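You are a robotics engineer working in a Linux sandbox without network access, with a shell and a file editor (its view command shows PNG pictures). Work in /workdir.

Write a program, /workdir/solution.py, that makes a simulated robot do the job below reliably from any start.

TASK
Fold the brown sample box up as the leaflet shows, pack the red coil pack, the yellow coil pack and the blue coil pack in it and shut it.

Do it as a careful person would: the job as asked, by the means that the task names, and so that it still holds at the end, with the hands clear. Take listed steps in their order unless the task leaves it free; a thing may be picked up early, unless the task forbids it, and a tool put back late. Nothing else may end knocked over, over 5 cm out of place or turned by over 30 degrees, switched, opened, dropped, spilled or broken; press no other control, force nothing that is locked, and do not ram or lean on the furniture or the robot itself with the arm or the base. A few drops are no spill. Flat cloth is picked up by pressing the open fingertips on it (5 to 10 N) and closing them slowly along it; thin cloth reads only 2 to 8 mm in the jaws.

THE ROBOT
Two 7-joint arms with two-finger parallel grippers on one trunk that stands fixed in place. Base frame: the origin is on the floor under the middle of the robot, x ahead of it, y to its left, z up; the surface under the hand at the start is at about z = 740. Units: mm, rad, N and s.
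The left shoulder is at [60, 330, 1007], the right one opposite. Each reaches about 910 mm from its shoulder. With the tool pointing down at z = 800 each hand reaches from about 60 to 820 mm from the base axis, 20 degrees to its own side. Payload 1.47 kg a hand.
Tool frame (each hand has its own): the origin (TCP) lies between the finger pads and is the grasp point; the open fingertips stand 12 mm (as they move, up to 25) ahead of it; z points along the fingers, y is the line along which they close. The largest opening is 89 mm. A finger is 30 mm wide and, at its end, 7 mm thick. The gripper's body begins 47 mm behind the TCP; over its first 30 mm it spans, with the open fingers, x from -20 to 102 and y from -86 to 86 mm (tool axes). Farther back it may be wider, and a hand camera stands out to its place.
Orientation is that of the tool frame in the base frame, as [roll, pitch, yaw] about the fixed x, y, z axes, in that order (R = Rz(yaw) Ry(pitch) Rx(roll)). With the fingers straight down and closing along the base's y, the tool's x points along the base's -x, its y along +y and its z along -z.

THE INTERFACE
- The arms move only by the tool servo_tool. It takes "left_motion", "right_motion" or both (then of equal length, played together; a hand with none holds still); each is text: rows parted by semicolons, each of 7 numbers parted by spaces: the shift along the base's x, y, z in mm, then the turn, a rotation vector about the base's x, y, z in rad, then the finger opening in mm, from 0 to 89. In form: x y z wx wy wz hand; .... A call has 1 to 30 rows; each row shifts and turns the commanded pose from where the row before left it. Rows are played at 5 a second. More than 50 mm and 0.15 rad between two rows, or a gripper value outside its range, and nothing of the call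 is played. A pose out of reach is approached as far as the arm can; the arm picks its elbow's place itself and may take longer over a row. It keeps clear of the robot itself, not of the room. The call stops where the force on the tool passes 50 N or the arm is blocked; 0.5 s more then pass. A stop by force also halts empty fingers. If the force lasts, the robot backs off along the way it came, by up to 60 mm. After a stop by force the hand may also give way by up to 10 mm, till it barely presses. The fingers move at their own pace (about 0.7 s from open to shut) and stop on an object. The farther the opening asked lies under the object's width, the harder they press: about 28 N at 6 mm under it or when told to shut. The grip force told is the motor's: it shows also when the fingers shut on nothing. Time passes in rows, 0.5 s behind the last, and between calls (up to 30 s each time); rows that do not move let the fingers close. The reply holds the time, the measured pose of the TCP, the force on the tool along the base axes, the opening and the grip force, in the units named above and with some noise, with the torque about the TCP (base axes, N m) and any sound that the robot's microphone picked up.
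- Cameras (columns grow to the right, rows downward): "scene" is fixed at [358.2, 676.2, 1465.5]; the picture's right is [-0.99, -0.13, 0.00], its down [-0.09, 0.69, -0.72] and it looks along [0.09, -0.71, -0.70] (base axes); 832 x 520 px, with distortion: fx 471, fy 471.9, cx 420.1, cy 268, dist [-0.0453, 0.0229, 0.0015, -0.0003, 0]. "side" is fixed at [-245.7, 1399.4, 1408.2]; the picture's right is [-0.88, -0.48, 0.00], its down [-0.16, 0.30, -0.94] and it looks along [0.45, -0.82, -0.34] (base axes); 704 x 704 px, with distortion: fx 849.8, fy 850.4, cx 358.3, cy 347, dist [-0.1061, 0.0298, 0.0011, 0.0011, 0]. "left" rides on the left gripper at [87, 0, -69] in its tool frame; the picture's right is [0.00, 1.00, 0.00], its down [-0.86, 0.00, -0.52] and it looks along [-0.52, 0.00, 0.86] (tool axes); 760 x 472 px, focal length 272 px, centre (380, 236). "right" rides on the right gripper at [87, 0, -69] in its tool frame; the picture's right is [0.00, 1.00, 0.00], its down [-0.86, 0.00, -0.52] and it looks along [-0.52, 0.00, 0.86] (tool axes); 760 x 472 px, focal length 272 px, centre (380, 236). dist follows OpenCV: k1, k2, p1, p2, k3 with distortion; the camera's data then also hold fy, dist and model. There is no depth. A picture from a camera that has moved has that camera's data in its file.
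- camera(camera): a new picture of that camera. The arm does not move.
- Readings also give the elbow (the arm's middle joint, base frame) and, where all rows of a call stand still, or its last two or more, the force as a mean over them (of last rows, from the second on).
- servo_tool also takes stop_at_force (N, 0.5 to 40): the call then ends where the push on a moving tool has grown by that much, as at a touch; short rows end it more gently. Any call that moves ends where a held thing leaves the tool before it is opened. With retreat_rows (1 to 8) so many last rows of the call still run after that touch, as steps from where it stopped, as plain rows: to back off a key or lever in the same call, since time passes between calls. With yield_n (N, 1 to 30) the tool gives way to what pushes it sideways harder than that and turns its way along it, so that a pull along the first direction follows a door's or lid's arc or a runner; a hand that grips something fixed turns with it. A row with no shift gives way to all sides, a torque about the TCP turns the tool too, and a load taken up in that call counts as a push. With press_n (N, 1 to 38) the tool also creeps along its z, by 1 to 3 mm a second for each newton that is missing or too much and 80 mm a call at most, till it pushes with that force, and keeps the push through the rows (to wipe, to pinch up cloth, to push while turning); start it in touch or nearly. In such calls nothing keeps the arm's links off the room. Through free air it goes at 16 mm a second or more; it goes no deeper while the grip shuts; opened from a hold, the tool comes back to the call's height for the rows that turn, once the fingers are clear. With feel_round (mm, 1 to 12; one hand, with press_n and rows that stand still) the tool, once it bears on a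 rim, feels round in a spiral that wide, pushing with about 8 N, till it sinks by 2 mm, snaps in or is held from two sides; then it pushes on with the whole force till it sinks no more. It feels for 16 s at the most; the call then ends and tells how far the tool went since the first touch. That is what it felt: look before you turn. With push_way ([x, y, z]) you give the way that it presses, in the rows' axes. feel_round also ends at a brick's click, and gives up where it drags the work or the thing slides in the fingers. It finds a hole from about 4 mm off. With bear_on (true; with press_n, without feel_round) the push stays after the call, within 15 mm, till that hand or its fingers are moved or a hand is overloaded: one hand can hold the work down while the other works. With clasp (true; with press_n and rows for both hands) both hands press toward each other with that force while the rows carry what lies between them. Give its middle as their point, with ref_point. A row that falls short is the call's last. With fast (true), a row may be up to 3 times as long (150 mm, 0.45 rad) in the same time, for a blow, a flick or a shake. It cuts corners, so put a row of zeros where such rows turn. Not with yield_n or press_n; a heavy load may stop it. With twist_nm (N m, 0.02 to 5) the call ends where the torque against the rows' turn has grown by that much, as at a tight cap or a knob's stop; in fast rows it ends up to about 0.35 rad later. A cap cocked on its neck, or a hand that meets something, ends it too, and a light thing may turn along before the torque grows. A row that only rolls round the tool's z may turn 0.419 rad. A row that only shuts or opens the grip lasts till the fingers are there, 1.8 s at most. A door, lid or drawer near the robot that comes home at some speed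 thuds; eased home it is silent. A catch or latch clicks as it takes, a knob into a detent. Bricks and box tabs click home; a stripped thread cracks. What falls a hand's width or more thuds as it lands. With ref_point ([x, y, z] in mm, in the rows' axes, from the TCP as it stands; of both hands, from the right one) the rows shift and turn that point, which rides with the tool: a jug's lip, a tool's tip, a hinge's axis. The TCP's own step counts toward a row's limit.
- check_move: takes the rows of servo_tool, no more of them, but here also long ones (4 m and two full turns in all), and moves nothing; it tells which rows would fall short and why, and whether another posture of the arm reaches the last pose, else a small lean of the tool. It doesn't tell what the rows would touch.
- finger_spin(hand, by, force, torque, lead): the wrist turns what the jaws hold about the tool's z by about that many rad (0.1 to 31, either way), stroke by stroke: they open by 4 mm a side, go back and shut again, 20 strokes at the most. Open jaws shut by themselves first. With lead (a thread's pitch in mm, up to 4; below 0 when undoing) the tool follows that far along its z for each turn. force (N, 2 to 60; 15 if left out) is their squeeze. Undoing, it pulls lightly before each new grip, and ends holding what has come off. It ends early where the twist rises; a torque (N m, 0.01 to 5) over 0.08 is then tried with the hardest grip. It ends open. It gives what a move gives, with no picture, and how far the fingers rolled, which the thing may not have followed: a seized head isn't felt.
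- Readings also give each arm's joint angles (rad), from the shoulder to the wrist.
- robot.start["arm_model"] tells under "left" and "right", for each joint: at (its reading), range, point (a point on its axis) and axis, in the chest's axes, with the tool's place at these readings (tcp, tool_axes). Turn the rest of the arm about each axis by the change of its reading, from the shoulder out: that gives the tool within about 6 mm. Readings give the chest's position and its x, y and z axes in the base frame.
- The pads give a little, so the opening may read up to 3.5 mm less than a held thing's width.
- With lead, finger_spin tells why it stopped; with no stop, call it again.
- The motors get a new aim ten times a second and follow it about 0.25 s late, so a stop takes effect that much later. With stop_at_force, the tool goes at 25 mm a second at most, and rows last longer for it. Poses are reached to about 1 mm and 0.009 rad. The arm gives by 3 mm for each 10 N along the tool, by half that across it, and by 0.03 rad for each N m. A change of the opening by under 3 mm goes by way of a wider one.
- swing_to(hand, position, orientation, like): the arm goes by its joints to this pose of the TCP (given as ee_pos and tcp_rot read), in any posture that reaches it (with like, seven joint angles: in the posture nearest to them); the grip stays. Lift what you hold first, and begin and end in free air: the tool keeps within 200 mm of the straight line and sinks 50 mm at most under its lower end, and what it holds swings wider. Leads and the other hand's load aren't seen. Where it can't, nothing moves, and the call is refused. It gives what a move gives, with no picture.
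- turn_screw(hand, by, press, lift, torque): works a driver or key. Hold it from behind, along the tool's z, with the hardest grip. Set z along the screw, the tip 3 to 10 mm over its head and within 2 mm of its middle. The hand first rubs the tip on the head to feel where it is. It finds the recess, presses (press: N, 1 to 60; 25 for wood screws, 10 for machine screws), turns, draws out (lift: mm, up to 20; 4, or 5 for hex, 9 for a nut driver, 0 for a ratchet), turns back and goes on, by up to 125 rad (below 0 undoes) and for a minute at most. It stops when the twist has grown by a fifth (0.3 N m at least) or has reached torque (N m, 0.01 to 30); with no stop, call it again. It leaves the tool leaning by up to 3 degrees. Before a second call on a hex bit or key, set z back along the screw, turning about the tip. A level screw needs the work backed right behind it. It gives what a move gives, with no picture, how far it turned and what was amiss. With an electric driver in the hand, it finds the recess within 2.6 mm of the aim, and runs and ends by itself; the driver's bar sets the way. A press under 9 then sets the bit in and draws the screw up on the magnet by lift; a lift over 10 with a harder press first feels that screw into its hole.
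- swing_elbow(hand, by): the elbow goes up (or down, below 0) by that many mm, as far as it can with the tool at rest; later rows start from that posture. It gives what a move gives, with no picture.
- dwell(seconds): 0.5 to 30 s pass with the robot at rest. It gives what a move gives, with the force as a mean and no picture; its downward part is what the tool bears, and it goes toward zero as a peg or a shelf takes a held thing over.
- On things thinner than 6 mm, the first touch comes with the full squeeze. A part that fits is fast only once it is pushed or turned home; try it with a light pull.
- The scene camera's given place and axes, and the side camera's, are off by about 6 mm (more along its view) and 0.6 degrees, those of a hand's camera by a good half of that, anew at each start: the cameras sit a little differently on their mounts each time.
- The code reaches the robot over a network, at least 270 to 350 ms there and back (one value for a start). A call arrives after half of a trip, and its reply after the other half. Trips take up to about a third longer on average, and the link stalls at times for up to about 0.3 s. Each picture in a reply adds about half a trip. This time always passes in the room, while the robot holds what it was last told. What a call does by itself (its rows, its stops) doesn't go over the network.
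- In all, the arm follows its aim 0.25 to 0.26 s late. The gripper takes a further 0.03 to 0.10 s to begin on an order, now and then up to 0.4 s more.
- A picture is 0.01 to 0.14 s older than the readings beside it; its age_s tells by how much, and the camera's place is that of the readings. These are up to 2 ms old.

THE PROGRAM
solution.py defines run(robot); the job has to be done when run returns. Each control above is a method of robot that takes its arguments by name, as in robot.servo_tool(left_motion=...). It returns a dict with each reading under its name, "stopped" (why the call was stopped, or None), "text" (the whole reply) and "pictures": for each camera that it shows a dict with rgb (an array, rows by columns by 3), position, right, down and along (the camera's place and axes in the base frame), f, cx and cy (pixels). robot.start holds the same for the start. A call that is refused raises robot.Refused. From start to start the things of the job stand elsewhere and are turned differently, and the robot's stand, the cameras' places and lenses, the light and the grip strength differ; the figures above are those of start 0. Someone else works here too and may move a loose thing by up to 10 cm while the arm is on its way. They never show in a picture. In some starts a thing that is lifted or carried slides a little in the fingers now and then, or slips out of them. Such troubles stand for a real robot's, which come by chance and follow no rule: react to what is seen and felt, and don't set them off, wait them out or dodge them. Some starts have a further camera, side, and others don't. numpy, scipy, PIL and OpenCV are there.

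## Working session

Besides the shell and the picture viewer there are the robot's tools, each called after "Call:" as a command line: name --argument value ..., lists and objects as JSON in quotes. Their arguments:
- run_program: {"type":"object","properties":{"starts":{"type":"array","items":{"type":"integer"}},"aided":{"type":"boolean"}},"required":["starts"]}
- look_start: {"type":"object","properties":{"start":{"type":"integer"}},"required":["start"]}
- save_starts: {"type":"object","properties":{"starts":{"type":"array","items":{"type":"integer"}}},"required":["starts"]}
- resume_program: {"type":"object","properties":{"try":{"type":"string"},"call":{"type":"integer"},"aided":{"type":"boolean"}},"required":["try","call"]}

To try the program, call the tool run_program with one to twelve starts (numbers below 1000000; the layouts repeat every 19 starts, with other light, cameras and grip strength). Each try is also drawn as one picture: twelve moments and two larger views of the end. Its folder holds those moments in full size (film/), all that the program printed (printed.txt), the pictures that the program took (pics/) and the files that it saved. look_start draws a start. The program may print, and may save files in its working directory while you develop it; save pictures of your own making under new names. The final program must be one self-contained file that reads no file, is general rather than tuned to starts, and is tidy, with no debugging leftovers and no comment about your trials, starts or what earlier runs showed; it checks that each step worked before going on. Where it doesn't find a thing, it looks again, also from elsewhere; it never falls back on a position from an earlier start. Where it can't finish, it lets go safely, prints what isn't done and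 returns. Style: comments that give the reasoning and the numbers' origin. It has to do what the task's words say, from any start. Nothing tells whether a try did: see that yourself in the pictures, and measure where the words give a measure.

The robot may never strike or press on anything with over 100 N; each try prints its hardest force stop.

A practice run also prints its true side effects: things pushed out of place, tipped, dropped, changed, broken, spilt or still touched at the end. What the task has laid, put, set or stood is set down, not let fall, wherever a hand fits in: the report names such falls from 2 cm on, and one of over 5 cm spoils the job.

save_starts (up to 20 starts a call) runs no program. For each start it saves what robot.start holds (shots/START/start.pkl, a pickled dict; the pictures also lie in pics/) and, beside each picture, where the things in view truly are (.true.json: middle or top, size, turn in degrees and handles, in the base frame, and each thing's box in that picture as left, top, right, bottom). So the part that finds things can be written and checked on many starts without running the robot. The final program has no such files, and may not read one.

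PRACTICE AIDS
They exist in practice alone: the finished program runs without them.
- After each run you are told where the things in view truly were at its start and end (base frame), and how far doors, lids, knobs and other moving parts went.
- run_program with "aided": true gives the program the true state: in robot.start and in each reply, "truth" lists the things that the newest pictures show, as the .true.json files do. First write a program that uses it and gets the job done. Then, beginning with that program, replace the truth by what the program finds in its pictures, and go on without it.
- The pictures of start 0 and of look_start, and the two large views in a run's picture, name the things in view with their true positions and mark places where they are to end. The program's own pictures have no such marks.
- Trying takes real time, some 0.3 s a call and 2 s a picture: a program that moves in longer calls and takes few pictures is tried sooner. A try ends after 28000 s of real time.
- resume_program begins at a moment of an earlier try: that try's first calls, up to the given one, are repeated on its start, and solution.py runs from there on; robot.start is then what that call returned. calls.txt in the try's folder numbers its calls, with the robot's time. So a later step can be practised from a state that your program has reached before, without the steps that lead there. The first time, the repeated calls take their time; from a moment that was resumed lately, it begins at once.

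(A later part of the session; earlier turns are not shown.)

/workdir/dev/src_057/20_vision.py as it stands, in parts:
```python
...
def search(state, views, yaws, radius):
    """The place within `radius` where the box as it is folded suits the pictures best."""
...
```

Call:
run_program --starts '[303,304,301,307,615,619,537,549]' --aided true

```text
start 303: the program ran to its end; ended at 88 s after 49 calls; force stops 0; side effects: none; picture: runs/059_start303/film.png
truly, at the start (base frame, mm): brown sample box middle [370.0, 82.0, 741.0], turned -18.0 degrees; red coil pack middle [347.0, -223.0, 757.0], turned -160.0 degrees; brown sample box inside top [370.0, 84.0, 743.0], turned -18.0 degrees; yellow coil pack middle [367.0, -286.0, 757.0], turned -165.0 degrees; blue coil pack middle [388.0, -349.0, 757.0], turned -161.0 degrees; sample board middle [367.0, -286.0, 743.0], turned -162.0 degrees; brown sample box right side middle [475.0, 47.0, 741.0], turned to 0.0 degrees (shut 90.0, open 0.0); brown sample box front wall middle [333.0, -28.0, 741.0], turned to -0.0 degrees (shut 90.0, open 0.0); brown sample box wall top middle [324.0, -53.0, 741.0], turned to -0.0 degrees (shut 90.0, open 0.0); brown sample box back wall middle [406.0, 192.0, 741.0], turned to -0.0 degrees (shut 90.0, open 0.0); brown sample box left side middle [265.0, 117.0, 741.0], turned to 0.0 degrees (shut 90.0, open 0.0); brown sample box right front ear middle [437.0, -64.0, 741.0], turned to -0.0 degrees (shut 90.0, open 0.0); brown sample box right back ear middle [511.0, 157.0, 741.0], turned to 0.0 degrees (shut 90.0, open 0.0); brown sample box inner wall middle [316.0, -79.0, 741.0], turned to 0.0 degrees (shut 90.0, open 0.0); brown sample box left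 front ear middle [228.0, 6.0, 741.0], turned to -0.0 degrees (shut 90.0, open 0.0); brown sample box left back ear middle [301.0, 227.0, 741.0], turned to 0.0 degrees (shut 90.0, open 0.0)
truly, at the end (base frame, mm): brown sample box middle [385.0, 128.0, 741.0], turned 0.0 degrees; red coil pack middle [347.0, -223.0, 757.0], turned -160.0 degrees; brown sample box inside top [385.0, 129.0, 743.0], turned 0.0 degrees; yellow coil pack middle [367.0, -286.0, 757.0], turned -165.0 degrees; blue coil pack middle [388.0, -349.0, 757.0], turned -161.0 degrees; brown sample box lid flap middle [385.0, 460.0, 742.0], turned to 0.0 degrees (shut 90.0, open 0.0); brown sample box inner wall middle [385.0, -42.0, 742.0], turned to 0.0 degrees (shut 90.0, open 0.0); brown sample box wall top middle [385.0, -15.0, 742.0], turned to 0.0 degrees (shut 90.0, open 0.0); brown sample box front wall middle [385.0, 12.0, 742.0], turned to 0.5 degrees (shut 90.0, open 0.0); brown sample box left front ear middle [275.0, 10.0, 742.0], turned to 0.0 degrees (shut 90.0, open 0.0); brown sample box lid middle [385.0, 354.0, 742.0], turned to -0.0 degrees (shut 90.0, open 0.0); brown sample box right front ear middle [496.0, 10.0, 742.0], turned to 0.0 degrees (shut 90.0, open 0.0); brown sample box left lid wing middle [284.0, 357.0, 742.0], turned to -0.0 degrees (shut 90.0, open 0.0); brown sample box right lid wing middle [486.0, 357.0, 742.0], turned to -0.0 degrees (shut 90.0, open 0.0); sample board middle [367.0, -286.0, 743.0], turned -162.0 degrees; brown sample box left side middle [274.0, 128.0, 742.0], turned to 0.0 degrees (shut 90.0, open 0.0)
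truly, parts that move: brown sample box right side turns from 90 (shut) to 0 (open) degrees: 0 at the start, 0 to 0 on the way, 0 at the end; brown sample box front wall turns from 90 (shut) to 0 (open) degrees: -0 at the start, -0 to 0.5 on the way, 0.5 at the end; brown sample box wall top turns from 90 (shut) to 0 (open) degrees: -0 at the start, -0 to -0 on the way, 0 at the end; brown sample box back wall turns from 90 (shut) to 0 (open) degrees: -0 at the start, -0 to -0 on the way, -0 at the end; brown sample box left side turns from 90 (shut) to 0 (open) degrees: 0 at the start, 0 to 0 on the way, 0 at the end; brown sample box right front ear turns from 90 (shut) to 0 (open) degrees: -0 at the start, -0 to -0 on the way, 0 at the end; brown sample box right back ear turns from 90 (shut) to 0 (open) degrees: 0 at the start, 0 to 0 on the way, 0 at the end; brown sample box inner wall turns from 90 (shut) to 0 (open) degrees: 0 at the start, 0 to 0 on the way, 0 at the end

start 304: the program ran to its end; ended at 88 s after 54 calls; force stops 0; side effects: none; picture: runs/059_start304/film.png
truly, at the start (base frame, mm): brown sample box middle [401.0, 12.0, 741.0], turned -7.0 degrees; red coil pack middle [563.0, -335.0, 757.0], turned 69.0 degrees; brown sample box inside top [401.0, 13.0, 743.0], turned -7.0 degrees; yellow coil pack middle [503.0, -308.0, 757.0], turned 64.0 degrees; blue coil pack middle [442.0, -282.0, 757.0], turned 68.0 degrees; sample board middle [503.0, -308.0, 743.0], turned 67.0 degrees; brown sample box right side middle [511.0, -2.0, 741.0], turned to 0.0 degrees (shut 90.0, open 0.0); brown sample box right back ear middle [525.0, 112.0, 741.0], turned to 0.0 degrees (shut 90.0, open 0.0); brown sample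 box back wall middle [415.0, 126.0, 741.0], turned to -0.0 degrees (shut 90.0, open 0.0); brown sample box right front ear middle [496.0, -119.0, 741.0], turned to -0.0 degrees (shut 90.0, open 0.0); brown sample box front wall middle [386.0, -103.0, 741.0], turned to -0.0 degrees (shut 90.0, open 0.0); brown sample box wall top middle [383.0, -131.0, 741.0], turned to -0.0 degrees (shut 90.0, open 0.0); brown sample box left side middle [291.0, 25.0, 741.0], turned to 0.0 degrees (shut 90.0, open 0.0); brown sample box inner wall middle [380.0, -157.0, 741.0], turned to 0.0 degrees (shut 90.0, open 0.0); brown sample box left back ear middle [305.0, 140.0, 741.0], turned to 0.0 degrees (shut 90.0, open 0.0); brown sample box left front ear middle [277.0, -91.0, 741.0], turned to -0.0 degrees (shut 90.0, open 0.0)
truly, at the end (base frame, mm): brown sample box middle [413.0, 158.0, 741.0], turned -3.0 degrees; red coil pack middle [563.0, -335.0, 757.0], turned 69.0 degrees; brown sample box inside top [413.0, 160.0, 743.0], turned -3.0 degrees; yellow coil pack middle [503.0, -308.0, 757.0], turned 64.0 degrees; blue coil pack middle [442.0, -282.0, 757.0], turned 68.0 degrees; brown sample box lid flap middle [429.0, 490.0, 741.0], turned to -0.0 degrees (shut 90.0, open 0.0); brown sample box inner wall middle [405.0, -12.0, 742.0], turned to 0.0 degrees (shut 90.0, open 0.0); brown sample box wall top middle [406.0, 15.0, 742.0], turned to 0.0 degrees (shut 90.0, open 0.0); brown sample box front wall middle [408.0, 42.0, 742.0], turned to 0.4 degrees (shut 90.0, open 0.0); brown sample box left front ear middle [297.0, 46.0, 742.0], turned to 0.0 degrees (shut 90.0, open 0.0); brown sample box lid middle [424.0, 384.0, 742.0], turned to -0.0 degrees (shut 90.0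, open 0.0); brown sample box right front ear middle [518.0, 35.0, 742.0], turned to 0.0 degrees (shut 90.0, open 0.0); brown sample box left lid wing middle [324.0, 392.0, 742.0], turned to -0.0 degrees (shut 90.0, open 0.0); brown sample box right lid wing middle [525.0, 382.0, 742.0], turned to 0.0 degrees (shut 90.0, open 0.0); brown sample box left side middle [303.0, 163.0, 741.0], turned to 0.0 degrees (shut 90.0, open 0.0); brown sample box right side middle [524.0, 153.0, 741.0], turned to 0.0 degrees (shut 90.0, open 0.0)
truly, parts that move: brown sample box right side turns from 90 (shut) to 0 (open) degrees: 0 at the start, 0 to 0 on the way, 0 at the end; brown sample box right back ear turns from 90 (shut) to 0 (open) degrees: 0 at the start, 0 to 0 on the way, 0 at the end; brown sample box back wall turns from 90 (shut) to 0 (open) degrees: -0 at the start, -0 to -0 on the way, -0 at the end; brown sample box right front ear turns from 90 (shut) to 0 (open) degrees: -0 at the start, -0 to -0 on the way, 0 at the end; brown sample box front wall turns from 90 (shut) to 0 (open) degrees: -0 at the start, -0 to 0.5 on the way, 0.4 at the end; brown sample box wall top turns from 90 (shut) to 0 (open) degrees: -0 at the start, -0 to -0 on the way, 0 at the end; brown sample box left side turns from 90 (shut) to 0 (open) degrees: 0 at the start, 0 to 0 on the way, 0 at the end; brown sample box inner wall turns from 90 (shut) to 0 (open) degrees: 0 at the start, 0 to 0 on the way, 0 at the end

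start 301: the program ran to its end; ended at 89 s after 51 calls; force stops 0; side effects: none; picture: runs/059_start301/film.png
truly, at the start (base frame, mm): brown sample box middle [411.0, 236.0, 741.0], turned -30.0 degrees; red coil pack middle [518.0, -118.0, 757.0], turned 161.0 degrees; brown sample box inside top [411.0, 238.0, 743.0], turned -30.0 degrees; yellow coil pack middle [495.0, -180.0, 757.0], turned 156.0 degrees; blue coil pack middle [471.0, -242.0, 757.0], turned 160.0 degrees; sample board middle [495.0, -180.0, 743.0], turned 159.0 degrees; brown sample box front wall middle [353.0, 136.0, 741.0], turned to -0.0 degrees (shut 90.0, open 0.0); brown sample box wall top middle [339.0, 112.0, 741.0], turned to -0.0 degrees (shut 90.0, open 0.0); brown sample box inner wall middle [325.0, 89.0, 741.0], turned to 0.0 degrees (shut 90.0, open 0.0); brown sample box right front ear middle [447.0, 79.0, 741.0], turned to -0.0 degrees (shut 90.0, open 0.0); brown sample box left front ear middle [256.0, 190.0, 741.0], turned to -0.0 degrees (shut 90.0, open 0.0); brown sample box right side middle [506.0, 181.0, 741.0], turned to 0.0 degrees (shut 90.0, open 0.0); brown sample box left side middle [315.0, 291.0, 741.0], turned to 0.0 degrees (shut 90.0, open 0.0); brown sample box back wall middle [468.0, 336.0, 741.0], turned to -0.0 degrees (shut 90.0, open 0.0); brown sample box right back ear middle [564.0, 281.0, 741.0], turned to 0.0 degrees (shut 90.0, open 0.0); brown sample box left back ear middle [373.0, 391.0, 741.0], turned to 0.0 degrees (shut 90.0, open 0.0)
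truly, at the end (base frame, mm): brown sample box middle [413.0, 166.0, 741.0], turned 0.0 degrees; red coil pack middle [518.0, -118.0, 757.0], turned 161.0 degrees; brown sample box inside top [413.0, 167.0, 743.0], turned 0.0 degrees; yellow coil pack middle [495.0, -180.0, 757.0], turned 156.0 degrees; blue coil pack middle [471.0, -242.0, 757.0], turned 160.0 degrees; brown sample box lid flap middle [412.0, 498.0, 742.0], turned to -0.0 degrees (shut 90.0, open 0.0); brown sample box inner wall middle [414.0, -4.0, 742.0], turned to 0.0 degrees (shut 90.0, open 0.0); brown sample box wall top middle [414.0, 23.0, 742.0], turned to 0.0 degrees (shut 90.0, open 0.0); brown sample box right front ear middle [524.0, 49.0, 742.0], turned to 0.0 degrees (shut 90.0, open 0.0); brown sample box front wall middle [414.0, 50.0, 742.0], turned to 0.4 degrees (shut 90.0, open 0.0); sample board middle [495.0, -180.0, 743.0], turned 159.0 degrees; brown sample box lid middle [412.0, 392.0, 742.0], turned to -0.0 degrees (shut 90.0, open 0.0); brown sample box right lid wing middle [513.0, 396.0, 742.0], turned to 0.0 degrees (shut 90.0, open 0.0); brown sample box left lid wing middle [311.0, 395.0, 742.0], turned to 0.0 degrees (shut 90.0, open 0.0); brown sample box left front ear middle [303.0, 48.0, 742.0], turned to 0.0 degrees (shut 90.0, open 0.0); brown sample box right side middle [524.0, 166.0, 742.0], turned to 0.0 degrees (shut 90.0, open 0.0)
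truly, parts that move: brown sample box front wall turns from 90 (shut) to 0 (open) degrees: -0 at the start, -0 to 0.4 on the way, 0.4 at the end; brown sample box wall top turns from 90 (shut) to 0 (open) degrees: -0 at the start, -0 to -0 on the way, 0 at the end; brown sample box inner wall turns from 90 (shut) to 0 (open) degrees: 0 at the start, 0 to 0 on the way, 0 at the end; brown sample box right front ear turns from 90 (shut) to 0 (open) degrees: -0 at the start, -0 to -0 on the way, 0 at the end; brown sample box left front ear turns from 90 (shut) to 0 (open) degrees: -0 at the start, -0 to -0 on the way, 0 at the end; brown sample box right side turns from 90 (shut) to 0 (open) degrees: 0 at the start, 0 to 0 on the way, 0 at the end; brown sample box left side turns from 90 (shut) to 0 (open) degrees: 0 at the start, 0 to 0 on the way, 0 at the end; brown sample box back wall turns from 90 (shut) to 0 (open) degrees: -0 at the start, -0 to -0 on the way, -0 at the end

start 307: the program ran to its end; ended at 89 s after 52 calls; force stops 0; side effects: none; picture: runs/059_start307/film.png
truly, at the start (base frame, mm): brown sample box middle [472.0, 227.0, 741.0], turned 31.0 degrees; red coil pack middle [620.0, -195.0, 757.0], turned 61.0 degrees; brown sample box inside top [471.0, 228.0, 743.0], turned 31.0 degrees; yellow coil pack middle [563.0, -160.0, 757.0], turned 56.0 degrees; blue coil pack middle [507.0, -126.0, 757.0], turned 60.0 degrees; brown sample box left front ear middle [437.0, 70.0, 741.0], turned to -0.0 degrees (shut 90.0, open 0.0); brown sample box left side middle [377.0, 171.0, 741.0], turned to 0.0 degrees (shut 90.0, open 0.0); brown sample box front wall middle [531.0, 127.0, 741.0], turned to -0.0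 degrees (shut 90.0, open 0.0); brown sample box wall top middle [545.0, 104.0, 741.0], turned to -0.0 degrees (shut 90.0, open 0.0); brown sample box inner wall middle [559.0, 81.0, 741.0], turned to 0.0 degrees (shut 90.0, open 0.0); sample board middle [563.0, -160.0, 743.0], turned 59.0 degrees; brown sample box left back ear middle [318.0, 270.0, 741.0], turned to 0.0 degrees (shut 90.0, open 0.0); brown sample box right front ear middle [627.0, 182.0, 741.0], turned to -0.0 degrees (shut 90.0, open 0.0); brown sample box back wall middle [413.0, 327.0, 741.0], turned to -0.0 degrees (shut 90.0, open 0.0); brown sample box right side middle [567.0, 283.0, 741.0], turned to 0.0 degrees (shut 90.0, open 0.0); brown sample box right back ear middle [508.0, 382.0, 741.0], turned to 0.0 degrees (shut 90.0, open 0.0)
truly, at the end (base frame, mm): brown sample box middle [462.0, 182.0, 742.0], turned 0.0 degrees; red coil pack middle [620.0, -195.0, 757.0], turned 61.0 degrees; brown sample box inside top [462.0, 184.0, 743.0], turned 0.0 degrees; yellow coil pack middle [563.0, -160.0, 757.0], turned 56.0 degrees; blue coil pack middle [507.0, -126.0, 757.0], turned 60.0 degrees; brown sample box inner wall middle [461.0, 12.0, 742.0], turned to -0.0 degrees (shut 90.0, open 0.0); brown sample box lid flap middle [464.0, 514.0, 742.0], turned to -0.0 degrees (shut 90.0, open 0.0); brown sample box wall top middle [461.0, 39.0, 742.0], turned to -0.0 degrees (shut 90.0, open 0.0); brown sample box front wall middle [461.0, 66.0, 742.0], turned to 0.3 degrees (shut 90.0, open 0.0); brown sample box right front ear middle [572.0, 64.0, 742.0], turned to 0.0 degrees (shut 90.0, open 0.0); brown sample box left front ear middle [351.0, 65.0, 742.0], turned to 0.0 degrees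 (shut 90.0, open 0.0); brown sample box lid middle [463.0, 408.0, 742.0], turned to 0.0 degrees (shut 90.0, open 0.0); brown sample box right lid wing middle [564.0, 411.0, 742.0], turned to -0.0 degrees (shut 90.0, open 0.0); sample board middle [563.0, -160.0, 743.0], turned 59.0 degrees; brown sample box left lid wing middle [362.0, 412.0, 742.0], turned to -0.0 degrees (shut 90.0, open 0.0); brown sample box right side middle [572.0, 181.0, 742.0], turned to 0.0 degrees (shut 90.0, open 0.0)
truly, parts that move: brown sample box left front ear turns from 90 (shut) to 0 (open) degrees: -0 at the start, -0 to -0 on the way, 0 at the end; brown sample box left side turns from 90 (shut) to 0 (open) degrees: 0 at the start, 0 to 0 on the way, 0 at the end; brown sample box front wall turns from 90 (shut) to 0 (open) degrees: -0 at the start, -0 to 0.5 on the way, 0.3 at the end; brown sample box wall top turns from 90 (shut) to 0 (open) degrees: -0 at the start, -0 to -0 on the way, -0 at the end; brown sample box inner wall turns from 90 (shut) to 0 (open) degrees: 0 at the start, 0 to 0 on the way, -0 at the end; brown sample box left back ear turns from 90 (shut) to 0 (open) degrees: 0 at the start, 0 to 0 on the way, 0 at the end; brown sample box right front ear turns from 90 (shut) to 0 (open) degrees: -0 at the start, -0 to -0 on the way, 0 at the end; brown sample box back wall turns from 90 (shut) to 0 (open) degrees: -0 at the start, -0 to -0 on the way, -0 at the end

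start 615: the program ran to its end; ended at 80 s after 49 calls; force stops 0; side effects: none; picture: runs/059_start615/film.png
truly, at the start (base frame, mm): brown sample box middle [439.0, 64.0, 741.0], turned -12.0 degrees; red coil pack middle [600.0, -359.0, 757.0], turned -2.0 degrees; brown sample box inside top [439.0, 66.0, 743.0], turned -12.0 degrees; yellow coil pack middle [606.0, -293.0, 757.0], turned -7.0 degrees; blue coil pack middle [611.0, -228.0, 757.0], turned -3.0 degrees; brown sample box left side middle [330.0, 86.0, 741.0], turned to 0.0 degrees (shut 90.0, open 0.0); brown sample box front wall middle [415.0, -50.0, 741.0], turned to -0.0 degrees (shut 90.0, open 0.0); brown sample box left front ear middle [307.0, -29.0, 741.0], turned to -0.0 degrees (shut 90.0, open 0.0); brown sample box wall top middle [410.0, -76.0, 741.0], turned to -0.0 degrees (shut 90.0, open 0.0); brown sample box inner wall middle [404.0, -103.0, 741.0], turned to 0.0 degrees (shut 90.0, open 0.0); brown sample box back wall middle [462.0, 177.0, 741.0], turned to -0.0 degrees (shut 90.0, open 0.0); brown sample box left back ear middle [354.0, 199.0, 741.0], turned to 0.0 degrees (shut 90.0, open 0.0); brown sample box right side middle [547.0, 41.0, 741.0], turned to 0.0 degrees (shut 90.0, open 0.0); brown sample box right front ear middle [523.0, -74.0, 741.0], turned to -0.0 degrees (shut 90.0, open 0.0); box leaflet middle [694.0, 94.0, 873.0], turned -96.0 degrees; brown sample box right back ear middle [570.0, 154.0, 741.0], turned to 0.0 degrees (shut 90.0, open 0.0)
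truly, at the end (base frame, mm): brown sample box middle [379.0, 144.0, 741.0], turned 0.0 degrees; red coil pack middle [600.0, -359.0, 757.0], turned -2.0 degrees; brown sample box inside top [379.0, 145.0, 743.0], turned 0.0 degrees; yellow coil pack middle [606.0, -293.0, 757.0], turned -7.0 degrees; blue coil pack middle [611.0, -228.0, 757.0], turned -3.0 degrees; brown sample box lid flap middle [380.0, 476.0, 742.0], turned to -0.0 degrees (shut 90.0, open 0.0); brown sample box inner wall middle [378.0, -26.0, 742.0], turned to 0.0 degrees (shut 90.0, open 0.0); brown sample box wall top middle [378.0, 1.0, 742.0], turned to 0.0 degrees (shut 90.0, open 0.0); brown sample box front wall middle [378.0, 28.0, 742.0], turned to 0.1 degrees (shut 90.0, open 0.0); brown sample box lid middle [379.0, 370.0, 742.0], turned to 0.0 degrees (shut 90.0, open 0.0); brown sample box left front ear middle [268.0, 27.0, 742.0], turned to 0.0 degrees (shut 90.0, open 0.0); brown sample box right front ear middle [489.0, 26.0, 742.0], turned to 0.0 degrees (shut 90.0, open 0.0); brown sample box left lid wing middle [279.0, 373.0, 742.0], turned to 0.0 degrees (shut 90.0, open 0.0); brown sample box right lid wing middle [480.0, 373.0, 742.0], turned to 0.0 degrees (shut 90.0, open 0.0); brown sample box left side middle [268.0, 144.0, 742.0], turned to 0.0 degrees (shut 90.0, open 0.0); brown sample box right side middle [489.0, 143.0, 742.0], turned to 0.0 degrees (shut 90.0, open 0.0)
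truly, parts that move: brown sample box left side turns from 90 (shut) to 0 (open) degrees: 0 at the start, 0 to 0 on the way, 0 at the end; brown sample box front wall turns from 90 (shut) to 0 (open) degrees: -0 at the start, -0 to 0.4 on the way, 0.1 at the end; brown sample box left front ear turns from 90 (shut) to 0 (open) degrees: -0 at the start, -0 to -0 on the way, 0 at the end; brown sample box wall top turns from 90 (shut) to 0 (open) degrees: -0 at the start, -0 to -0 on the way, 0 at the end; brown sample box inner wall turns from 90 (shut) to 0 (open) degrees: 0 at the start, 0 to 0 on the way, 0 at the end; brown sample box back wall turns from 90 (shut) to 0 (open) degrees: -0 at the start, -0 to -0 on the way, -0 at the end; brown sample box left back ear turns from 90 (shut) to 0 (open) degrees: 0 at the start, 0 to 0 on the way, 0 at the end; brown sample box right side turns from 90 (shut) to 0 (open) degrees: 0 at the start, 0 to 0 on the way, 0 at the end

start 619: the program ran to its end; ended at 87 s after 49 calls; force stops 0; side effects: none; picture: runs/059_start619/film.png
truly, at the start (base frame, mm): brown sample box middle [488.0, 240.0, 741.0], turned 33.0 degrees; red coil pack middle [402.0, -134.0, 757.0], turned -123.0 degrees; brown sample box inside top [487.0, 242.0, 743.0], turned 33.0 degrees; yellow coil pack middle [456.0, -172.0, 757.0], turned -128.0 degrees; blue coil pack middle [510.0, -210.0, 757.0], turned -124.0 degrees; sample board middle [456.0, -172.0, 743.0], turned -125.0 degrees; brown sample box left side middle [395.0, 180.0, 741.0], turned to 0.0 degrees (shut 90.0, open 0.0); brown sample box left front ear middle [458.0, 82.0, 741.0], turned to -0.0 degrees (shut 90.0, open 0.0); brown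 sample box front wall middle [551.0, 143.0, 741.0], turned to -0.0 degrees (shut 90.0, open 0.0); brown sample box left back ear middle [333.0, 277.0, 741.0], turned to 0.0 degrees (shut 90.0, open 0.0); brown sample box wall top middle [565.0, 120.0, 741.0], turned to -0.0 degrees (shut 90.0, open 0.0); brown sample box back wall middle [425.0, 338.0, 741.0], turned to -0.0 degrees (shut 90.0, open 0.0); brown sample box inner wall middle [580.0, 97.0, 741.0], turned to 0.0 degrees (shut 90.0, open 0.0); brown sample box right side middle [581.0, 300.0, 741.0], turned to 0.0 degrees (shut 90.0, open 0.0); brown sample box right front ear middle [644.0, 201.0, 741.0], turned to -0.0 degrees (shut 90.0, open 0.0); brown sample box right back ear middle [519.0, 397.0, 741.0], turned to 0.0 degrees (shut 90.0, open 0.0)
truly, at the end (base frame, mm): brown sample box middle [413.0, 174.0, 742.0], turned 0.0 degrees; red coil pack middle [402.0, -134.0, 757.0], turned -123.0 degrees; brown sample box inside top [413.0, 176.0, 743.0], turned 0.0 degrees; yellow coil pack middle [456.0, -172.0, 757.0], turned -128.0 degrees; blue coil pack middle [510.0, -210.0, 757.0], turned -124.0 degrees; brown sample box inner wall middle [413.0, 4.0, 742.0], turned to -0.0 degrees (shut 90.0, open 0.0); brown sample box lid flap middle [414.0, 506.0, 742.0], turned to -0.0 degrees (shut 90.0, open 0.0); brown sample box wall top middle [413.0, 31.0, 742.0], turned to -0.0 degrees (shut 90.0, open 0.0); brown sample box front wall middle [413.0, 58.0, 742.0], turned to 0.4 degrees (shut 90.0, open 0.0); sample board middle [456.0, -172.0, 743.0], turned -125.0 degrees; brown sample box right front ear middle [524.0, 57.0, 742.0], turned to 0.0 degrees (shut 90.0, open 0.0); brown sample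 box left front ear middle [303.0, 57.0, 742.0], turned to 0.0 degrees (shut 90.0, open 0.0); brown sample box lid middle [413.0, 400.0, 742.0], turned to 0.0 degrees (shut 90.0, open 0.0); brown sample box right lid wing middle [514.0, 403.0, 742.0], turned to 0.0 degrees (shut 90.0, open 0.0); brown sample box left lid wing middle [313.0, 404.0, 742.0], turned to -0.0 degrees (shut 90.0, open 0.0); brown sample box right side middle [524.0, 174.0, 742.0], turned to 0.0 degrees (shut 90.0, open 0.0)
truly, parts that move: brown sample box left side turns from 90 (shut) to 0 (open) degrees: 0 at the start, 0 to 0 on the way, 0 at the end; brown sample box left front ear turns from 90 (shut) to 0 (open) degrees: -0 at the start, -0 to -0 on the way, 0 at the end; brown sample box front wall turns from 90 (shut) to 0 (open) degrees: -0 at the start, -0 to 0.5 on the way, 0.4 at the end; brown sample box left back ear turns from 90 (shut) to 0 (open) degrees: 0 at the start, 0 to 0 on the way, 0 at the end; brown sample box wall top turns from 90 (shut) to 0 (open) degrees: -0 at the start, -0 to -0 on the way, -0 at the end; brown sample box back wall turns from 90 (shut) to 0 (open) degrees: -0 at the start, -0 to -0 on the way, -0 at the end; brown sample box inner wall turns from 90 (shut) to 0 (open) degrees: 0 at the start, 0 to 0 on the way, -0 at the end; brown sample box right side turns from 90 (shut) to 0 (open) degrees: 0 at the start, 0 to 0 on the way, 0 at the end

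start 537: the program ran to its end; ended at 94 s after 53 calls; force stops 0; side effects: none; picture: runs/059_start537/film.png
truly, at the start (base frame, mm): brown sample box middle [469.0, 231.0, 741.0], turned 31.0 degrees; red coil pack middle [482.0, -188.0, 757.0], turned 37.0 degrees; brown sample box inside top [468.0, 233.0, 743.0], turned 31.0 degrees; yellow coil pack middle [445.0, -133.0, 757.0], turned 32.0 degrees; blue coil pack middle [407.0, -79.0, 757.0], turned 36.0 degrees; sample board middle [445.0, -133.0, 743.0], turned 35.0 degrees; brown sample box front wall middle [529.0, 132.0, 741.0], turned to -0.0 degrees (shut 90.0, open 0.0); brown sample box right side middle [564.0, 288.0, 741.0], turned to -0.0 degrees (shut 90.0, open 0.0); brown sample box wall top middle [543.0, 108.0, 741.0], turned to -0.0 degrees (shut 90.0, open 0.0); brown sample box left side middle [375.0, 174.0, 741.0], turned to 0.0 degrees (shut 90.0, open 0.0); brown sample box right front ear middle [625.0, 188.0, 741.0], turned to -0.0 degrees (shut 90.0, open 0.0); brown sample box back wall middle [410.0, 330.0, 741.0], turned to -0.0 degrees (shut 90.0, open 0.0); brown sample box inner wall middle [557.0, 85.0, 741.0], turned to 0.0 degrees (shut 90.0, open 0.0); brown sample box left front ear middle [435.0, 74.0, 741.0], turned to -0.0 degrees (shut 90.0, open 0.0); brown sample box right back ear middle [505.0, 387.0, 741.0], turned to 0.0 degrees (shut 90.0, open 0.0); brown sample box left back ear middle [315.0, 273.0, 741.0], turned to 0.0 degrees (shut 90.0, open 0.0)
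truly, at the end (base frame, mm): brown sample box middle [450.0, 199.0, 741.0], turned 0.0 degrees; red coil pack middle [482.0, -188.0, 757.0], turned 37.0 degrees; brown sample box inside top [450.0, 201.0, 743.0], turned 0.0 degrees; yellow coil pack middle [445.0, -133.0, 757.0], turned 32.0 degrees; blue coil pack middle [407.0, -79.0, 757.0], turned 36.0 degrees; brown sample box inner wall middle [450.0, 29.0, 742.0], turned to 0.0 degrees (shut 90.0, open 0.0); brown sample box lid flap middle [451.0, 532.0, 742.0], turned to -0.0 degrees (shut 90.0, open 0.0); brown sample box wall top middle [450.0, 56.0, 742.0], turned to 0.0 degrees (shut 90.0, open 0.0); brown sample box front wall middle [450.0, 84.0, 742.0], turned to 0.4 degrees (shut 90.0, open 0.0); sample board middle [445.0, -133.0, 743.0], turned 35.0 degrees; brown sample box right front ear middle [561.0, 82.0, 742.0], turned to 0.0 degrees (shut 90.0, open 0.0); brown sample box lid middle [451.0, 426.0, 742.0], turned to 0.0 degrees (shut 90.0, open 0.0); brown sample box right lid wing middle [551.0, 429.0, 742.0], turned to 0.0 degrees (shut 90.0, open 0.0); brown sample box left front ear middle [340.0, 82.0, 742.0], turned to 0.0 degrees (shut 90.0, open 0.0); brown sample box left lid wing middle [350.0, 429.0, 742.0], turned to -0.0 degrees (shut 90.0, open 0.0); brown sample box right side middle [561.0, 199.0, 742.0], turned to 0.0 degrees (shut 90.0, open 0.0)
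truly, parts that move: brown sample box front wall turns from 90 (shut) to 0 (open) degrees: -0 at the start, -0 to 0.4 on the way, 0.4 at the end; brown sample box right side turns from 90 (shut) to 0 (open) degrees: -0 at the start, -0 to -0 on the way, 0 at the end; brown sample box wall top turns from 90 (shut) to 0 (open) degrees: -0 at the start, -0 to -0 on the way, 0 at the end; brown sample box left side turns from 90 (shut) to 0 (open) degrees: 0 at the start, 0 to 0 on the way, -0 at the end; brown sample box right front ear turns from 90 (shut) to 0 (open) degrees: -0 at the start, -0 to -0 on the way, 0 at the end; brown sample box back wall turns from 90 (shut) to 0 (open) degrees: -0 at the start, -0 to -0 on the way, -0 at the end; brown sample box inner wall turns from 90 (shut) to 0 (open) degrees: 0 at the start, 0 to 0 on the way, 0 at the end; brown sample box left front ear turns from 90 (shut) to 0 (open) degrees: -0 at the start, -0 to -0 on the way, 0 at the end

start 549: the program ran to its end; ended at 86 s after 51 calls; force stops 0; side effects: none; picture: runs/059_start549/film.png
truly, at the start (base frame, mm): brown sample box middle [491.0, 174.0, 741.0], turned 14.0 degrees; red coil pack middle [554.0, -221.0, 757.0], turned 72.0 degrees; brown sample box inside top [491.0, 175.0, 743.0], turned 14.0 degrees; yellow coil pack middle [491.0, -198.0, 757.0], turned 67.0 degrees; blue coil pack middle [429.0, -176.0, 757.0], turned 71.0 degrees; brown sample box left side middle [384.0, 148.0, 741.0], turned to 0.0 degrees (shut 90.0, open 0.0); brown sample box front wall middle [518.0, 61.0, 741.0], turned to -0.0 degrees (shut 90.0, open 0.0); brown sample box left front ear middle [411.0, 34.0, 741.0], turned to -0.0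 degrees (shut 90.0, open 0.0); brown sample box wall top middle [525.0, 35.0, 741.0], turned to -0.0 degrees (shut 90.0, open 0.0); sample board middle [491.0, -198.0, 743.0], turned 70.0 degrees; brown sample box inner wall middle [531.0, 8.0, 741.0], turned to 0.0 degrees (shut 90.0, open 0.0); brown sample box right side middle [599.0, 200.0, 741.0], turned to 0.0 degrees (shut 90.0, open 0.0); brown sample box left back ear middle [357.0, 260.0, 741.0], turned to 0.0 degrees (shut 90.0, open 0.0); brown sample box back wall middle [464.0, 286.0, 741.0], turned to -0.0 degrees (shut 90.0, open 0.0); brown sample box right front ear middle [626.0, 85.0, 741.0], turned to -0.0 degrees (shut 90.0, open 0.0); brown sample box right back ear middle [572.0, 312.0, 741.0], turned to 0.0 degrees (shut 90.0, open 0.0)
truly, at the end (base frame, mm): brown sample box middle [414.0, 134.0, 741.0], turned 0.0 degrees; red coil pack middle [554.0, -221.0, 757.0], turned 72.0 degrees; brown sample box inside top [414.0, 136.0, 743.0], turned 0.0 degrees; yellow coil pack middle [491.0, -198.0, 757.0], turned 67.0 degrees; blue coil pack middle [429.0, -176.0, 757.0], turned 71.0 degrees; brown sample box inner wall middle [415.0, -36.0, 742.0], turned to 0.0 degrees (shut 90.0, open 0.0); brown sample box lid flap middle [414.0, 467.0, 741.0], turned to -0.0 degrees (shut 90.0, open 0.0); brown sample box wall top middle [415.0, -9.0, 742.0], turned to 0.0 degrees (shut 90.0, open 0.0); brown sample box front wall middle [415.0, 19.0, 742.0], turned to 0.3 degrees (shut 90.0, open 0.0); sample board middle [491.0, -198.0, 743.0], turned 70.0 degrees; brown sample box right front ear middle [525.0, 17.0, 742.0], turned to 0.0 degrees (shut 90.0, open 0.0); brown sample box lid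 middle [414.0, 361.0, 741.0], turned to 0.0 degrees (shut 90.0, open 0.0); brown sample box left front ear middle [304.0, 17.0, 742.0], turned to 0.0 degrees (shut 90.0, open 0.0); brown sample box right lid wing middle [515.0, 364.0, 741.0], turned to -0.0 degrees (shut 90.0, open 0.0); brown sample box left lid wing middle [314.0, 364.0, 741.0], turned to -0.0 degrees (shut 90.0, open 0.0); brown sample box right side middle [525.0, 134.0, 742.0], turned to 0.0 degrees (shut 90.0, open 0.0)
truly, parts that move: brown sample box left side turns from 90 (shut) to 0 (open) degrees: 0 at the start, 0 to 0 on the way, 0 at the end; brown sample box front wall turns from 90 (shut) to 0 (open) degrees: -0 at the start, -0 to 0.5 on the way, 0.3 at the end; brown sample box left front ear turns from 90 (shut) to 0 (open) degrees: -0 at the start, -0 to -0 on the way, 0 at the end; brown sample box wall top turns from 90 (shut) to 0 (open) degrees: -0 at the start, -0 to -0 on the way, 0 at the end; brown sample box inner wall turns from 90 (shut) to 0 (open) degrees: 0 at the start, 0 to 0 on the way, 0 at the end; brown sample box right side turns from 90 (shut) to 0 (open) degrees: 0 at the start, 0 to 0 on the way, 0 at the end; brown sample box left back ear turns from 90 (shut) to 0 (open) degrees: 0 at the start, 0 to 0 on the way, 0 at the end; brown sample box back wall turns from 90 (shut) to 0 (open) degrees: -0 at the start, -0 to -0 on the way, -0 at the end
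```

```bash
cd /workdir; cat > dev/dz.py <<'E'
import re,sys,glob
for d in sorted(glob.glob('runs/%s_*'%sys.argv[1])):
    out=[]
    for l in open(d+'/log.txt'):
        l=re.sub(r'J\[[^]]*\]','',l)
        m=re.search(r'drag_blank:(\d+) l\([^,]*,[^,]*,([^)]*)\) F\([^,]*,[^,]*,([^)]*)\).*r\([^,]*,[^,]*,([^)]*)\) F\([^,]*,([^,]*),([^)]*)\)',l)
        if m and m.group(1)==sys.argv[2]: out.append('%s/%s(%s,%s)'%(m.group(2),m.group(4),m.group(5),m.group(6)))
    print(d[5:],' '.join(out))
E
grep -o "drag_blank:[0-9]*" runs/059_start303/log.txt | uniq -c; python3 dev/dz.py 059 1044
```

```text
      3 drag_blank:1021
      1 drag_blank:1023
      3 drag_blank:1032
      8 drag_blank:1044
      1 drag_blank:1049
      1 drag_blank:1050
059_start301 1.9/0.2(-5.4,2.8) 1.4/0.3(-4.1,0.1) 0.7/1.1(-4.2,0.5) 0.7/0.7(-4.2,0.0) 1.2/1.6(-2.8,-0.6) 0.6/1.0(-3.9,-0.5) 1.5/1.4(-3.3,-0.1) 0.9/1.9(-2.1,0.2)
059_start303 0.3/1.1(-3.5,-0.1) 0.1/1.0(-4.7,0.8) 0.9/0.1(-5.2,3.0) 1.9/1.4(-4.2,0.6) 0.5/0.5(-3.0,-0.6) 1.1/0.3(-3.6,0.0) 1.7/1.6(-5.7,-0.2) 1.2/2.3(-2.0,-0.6)
059_start304 0.7/0.2(-6.8,1.8) 1.2/0.5(-7.3,-0.3) 1.7/1.8(-5.6,0.1) 0.9/0.9(-4.2,-1.1) 0.4/0.1(-5.2,1.3) 1.7/1.0(-3.9,-1.1) 1.5/1.5(-4.6,-0.4) 1.4/0.7(-6.1,0.1)
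059_start307 0.6/0.1(-4.9,1.4) 0.8/0.1(-4.5,1.3) 1.1/0.1(-4.2,1.6) 1.8/0.1(-4.0,1.1) 0.2/0.3(-4.2,-0.1) 1.0/1.3(-2.1,-0.5) 0.9/1.8(-2.5,0.2) 1.1/1.0(-2.4,-0.3)
059_start537 1.9/0.3(-5.8,1.3) 1.8/0.7(-4.7,0.3) 0.4/1.2(-5.2,-0.2) 2.0/0.5(-6.3,0.4) 0.1/1.3(-4.5,-0.1) 1.7/1.3(-4.9,0.3) 2.0/0.7(-4.8,-0.3) 0.8/1.0(-5.2,-0.3)
059_start549 0.8/0.7(-5.3,0.4) 0.8/0.7(-5.9,-0.4) 1.2/0.6(-5.9,-0.2) 1.5/1.6(-6.3,0.2) 1.0/0.5(-5.8,-0.3) 0.8/0.8(-6.3,-0.6) 1.4/0.7(-5.8,0.6) 1.1/1.1(-6.0,-0.3)
059_start615 1.0/0.0(-5.4,0.5) 1.0/0.0(-5.8,-0.1) 1.0/1.1(-5.5,0.1) 1.0/0.6(-7.0,0.5) 2.2/1.2(-6.0,-0.6) 0.7/1.2(-6.7,1.3) 1.6/0.7(-6.9,-0.5) 0.5/0.6(-7.0,1.1)
059_start619 0.5/0.1(-3.5,0.9) 0.5/0.4(-4.9,-0.8) 2.8/1.4(-4.4,-0.2) 0.5/1.5(-5.6,-1.2) 2.1/0.5(-6.1,0.4) 2.3/0.6(-5.0,0.8) 0.6/0.4(-4.6,0.4) 1.6/1.2(-3.9,0.4)
```

```bash
cd /workdir; cat dev/sides.sh; for d in runs/056_* runs/057_*; do echo == $d; sed -e 's/J\[[^]]*\]//g' $d/log.txt | grep -i "LOOK" | grep -i "back ear" | cut -c1-260; done
```

```text
#!/bin/bash
sed -e 's/J\[[^]]*\]//g' runs/$1/log.txt | grep -E "overbend.*[lr]s=1[0-9][0-9]|LOOK.*(s=[89]|fw=).*\|" | sed -e 's/l([^)]*) F([^)]*) o-\?0  r/r/' -e 's/LOOK.*err/LOOK x/' -e 's/ yaw[-0-9.]*//' -e 's/[lr]be=[-0-9]*//g' | awk '{ $2=""; print }' | cut -c1-130
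== runs/056_start307
== runs/056_start549
== runs/056_start615
== runs/056_start619
== runs/057_start301
== runs/057_start304
== runs/057_start307
== runs/057_start619
```

```bash
cd /workdir; cat dev/harness.py; cat dev/e19.py
```

```text
# ================= development harness (not part of the final program)
import sys, time, traceback, pickle
_log = open('log.txt', 'w')
_T = {}
def _w(*a):
    print(*a, file=_log, flush=True)
def _short(k): return ''.join(w[0] for w in k.split()) if ' ' in k else k
class _Spy:
    def __init__(s, robot):
        s.r = robot; s.start = robot.start; s.Refused = robot.Refused; s.n = 0; s.t = 0; s.job = None; s.see(robot.start)
    def see(s, r):
        s.t = r.get('t', s.t)
        for t in r.get('truth', []) or []:
            _T[t['name'].replace('brown sample box', 'box').replace('box ', '')] = dict(t, n=s.n)
    def ang(s):
        return ' '.join('%s=%.0f' % (_short(k), t['now']) for k, t in sorted(_T.items()) if 'now' in t and t['n'] == s.n and abs(t['now']) > 0.6)
    def __getattr__(s, name):
        def call(**kw):
            r = getattr(s.r, name)(**kw); s.n += 1; s.see(r)
            if name != 'camera':
                f = sys._getframe(1); st = []
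                while f and len(st) < 2:
                    if f.f_code.co_name not in ('move', 'wait', 'place', 'grip', 'carry'): st.append('%s:%d' % (f.f_code.co_name, f.f_lineno))
                    f = f.f_back
                j = s.job; old = j.arms.reading; j.arms.reading = r; out = ''
                for h in HANDS:
                    if h + '_motion' in kw or kw.get('hand') == h or (name == 'dwell' and j.tip(h)[2] < 200) or h in (j.holding or ()):
                        out += '%s(%.1f,%.1f,%.1f) F(%.1f,%.1f,%.1f) o%.0f ' % (h[0], *j.tip(h), *(turn(Z, -j.box['yaw']) @ j.arms.force(h)), j.arms.opening(h)) + 'J[%s] ' % ' '.join('%.0f' % a for a in np.degrees(r[h + '_joint angles']))
                j.arms.reading = old
                extra = [l for l in r['text'].split('\n') if not l.startswith(('left_', 'right_', 'chest', 't:', 'left joints', 'right joints', 'stops so far'))]
                _w('  %d t%.0f %s %s| %s %s' % (s.n, s.t, st[0], out, s.ang(), ('! ' + ' | '.join(extra)[:170]) if extra else ''))
            return r
        return call
def _place_error(job, spy):
    M = {'back wall': (0, 91.7), 'front wall': (0, -91.6), 'left side': (-86.5, 0), 'right side': (86.5, 0), 'lid': (0, 139.1), 'flap': (0, 312.1)}
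    F = panel_frames(job.box); e = []
    for k, m in M.items():
        k2 = 'lid flap' if k == 'flap' else k
        if k2 in _T and _T[k2]['n'] == spy.n:
            e.append(turn(Z, -job.box['yaw']) @ (F[k][0] @ (*m, 1.5) + F[k][1] - _T[k2]['pivot']))
    return 'err u%.1f v%.1f yaw%.1f' % (*np.mean(e, 0)[:2], job.box['yaw'] - _T['box']['yaw']) if e else ''
_run = run
def run(robot):
    spy = _Spy(robot)
    init, look, survey = Job.__init__, Job.look, Job.survey
    def _init(j, r): spy.job = j; init(j, r)
    def _look(j, cameras, creases=()):
        try: views = look(j, cameras, creases)
        except Failed: _w('LOOK FAILED', spy.n, spy.ang()); pickle.dump({k: v for k, v in j.box.items() if k != 'table'}, open('box_%03d.pkl' % spy.n, 'wb')); raise
        _w('LOOK %d t%.0f %s (%.1f %.1f %.1f) %s %s %s | %s' % (spy.n, spy.t, ''.join(v.camera[0] for v in views), *j.place, agreement(j.box, views), _place_error(j, spy), ' '.join('%s=%.1f' % (_short(k), j.box[k]) for k in creases), spy.ang()))
        pickle.dump({k: v for k, v in j.box.items() if k != 'table'}, open('box_%03d.pkl' % spy.n, 'wb'))
        return views
    def _survey(j):
        survey(j); _w('SURVEY', np.round(j.place, 1), _place_error(j, spy), *[np.round(j.box[c], 2) for c in CAMERA_SPREAD], 'workable', is_workable(j.place, j.room), work_place(j.room))
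        pickle.dump({k: v for k, v in j.box.items() if k != 'table'}, open('box_%03d.pkl' % spy.n, 'wb')); cv2.imwrite('table.png', j.box['table'] * 255); cv2.imwrite('room.png', np.clip(128 + 4 * j.room, 0, 255).astype(np.uint8))
    Job.__init__, Job.look, Job.survey = _init, _look, _survey
    global find_pack, find_leaning_pack
    fp, fl = find_pack, find_leaning_pack
    def _say(p, cam, colour):
        t = _T.get(colour + ' coil pack')
        _w('PACK', spy.n, cam, colour, p and '(%.0f %.0f %.0f) z%.0f lean %.0f %.0f local %s w%.0f m%.1f' % (*p.pose[[0, 1, 3, 2, 4, 5]], np.round(spy.job.local(p.pose[:3])[:2]), p.width, p.misfit), t and (t['centre'], t.get('yaw'), t.get('tilt')))
        return p
    def find_pack(state, view, colour): return _say(fp(state, view, colour), view.camera, colour)
    def find_leaning_pack(state, views, colour, guess): return _say(fl(state, views, colour, guess), 'LEAN', colour)
    hm = Job.has_moved
    def _hm(j, colour, pack):
        bm = block_misses; got = []
        def spy_bm(*a): got.append(bm(*a)); return got[-1]
        globals()['block_misses'] = spy_bm
        r = hm(j, colour, pack); globals()['block_misses'] = bm
        _w('MOVED?', spy.n, colour, r, got and np.round(got[0][j.arms.axes('right')[:, 0] @ WAYS > 0.5][::2]))
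        return r
    Job.has_moved = _hm
    fi = Failed.__init__
    def _fi(s, *a): _w('FAILED', *a); fi(s, *a)
    Failed.__init__ = _fi
    try: _run(spy)
    except Exception: traceback.print_exc(file=_log); _log.flush(); raise
    print('t=%.0f' % spy.t, spy.ang()); _w('END t=%.0f' % spy.t, spy.ang())

# ---- experiment: watch the shut lid for three more minutes
_sl = Job.shut_lid
def _watch(j):
    _sl(j)
    for _ in range(6): j.arms.wait(30)
    j.is_shut()
Job.shut_lid = _watch
```

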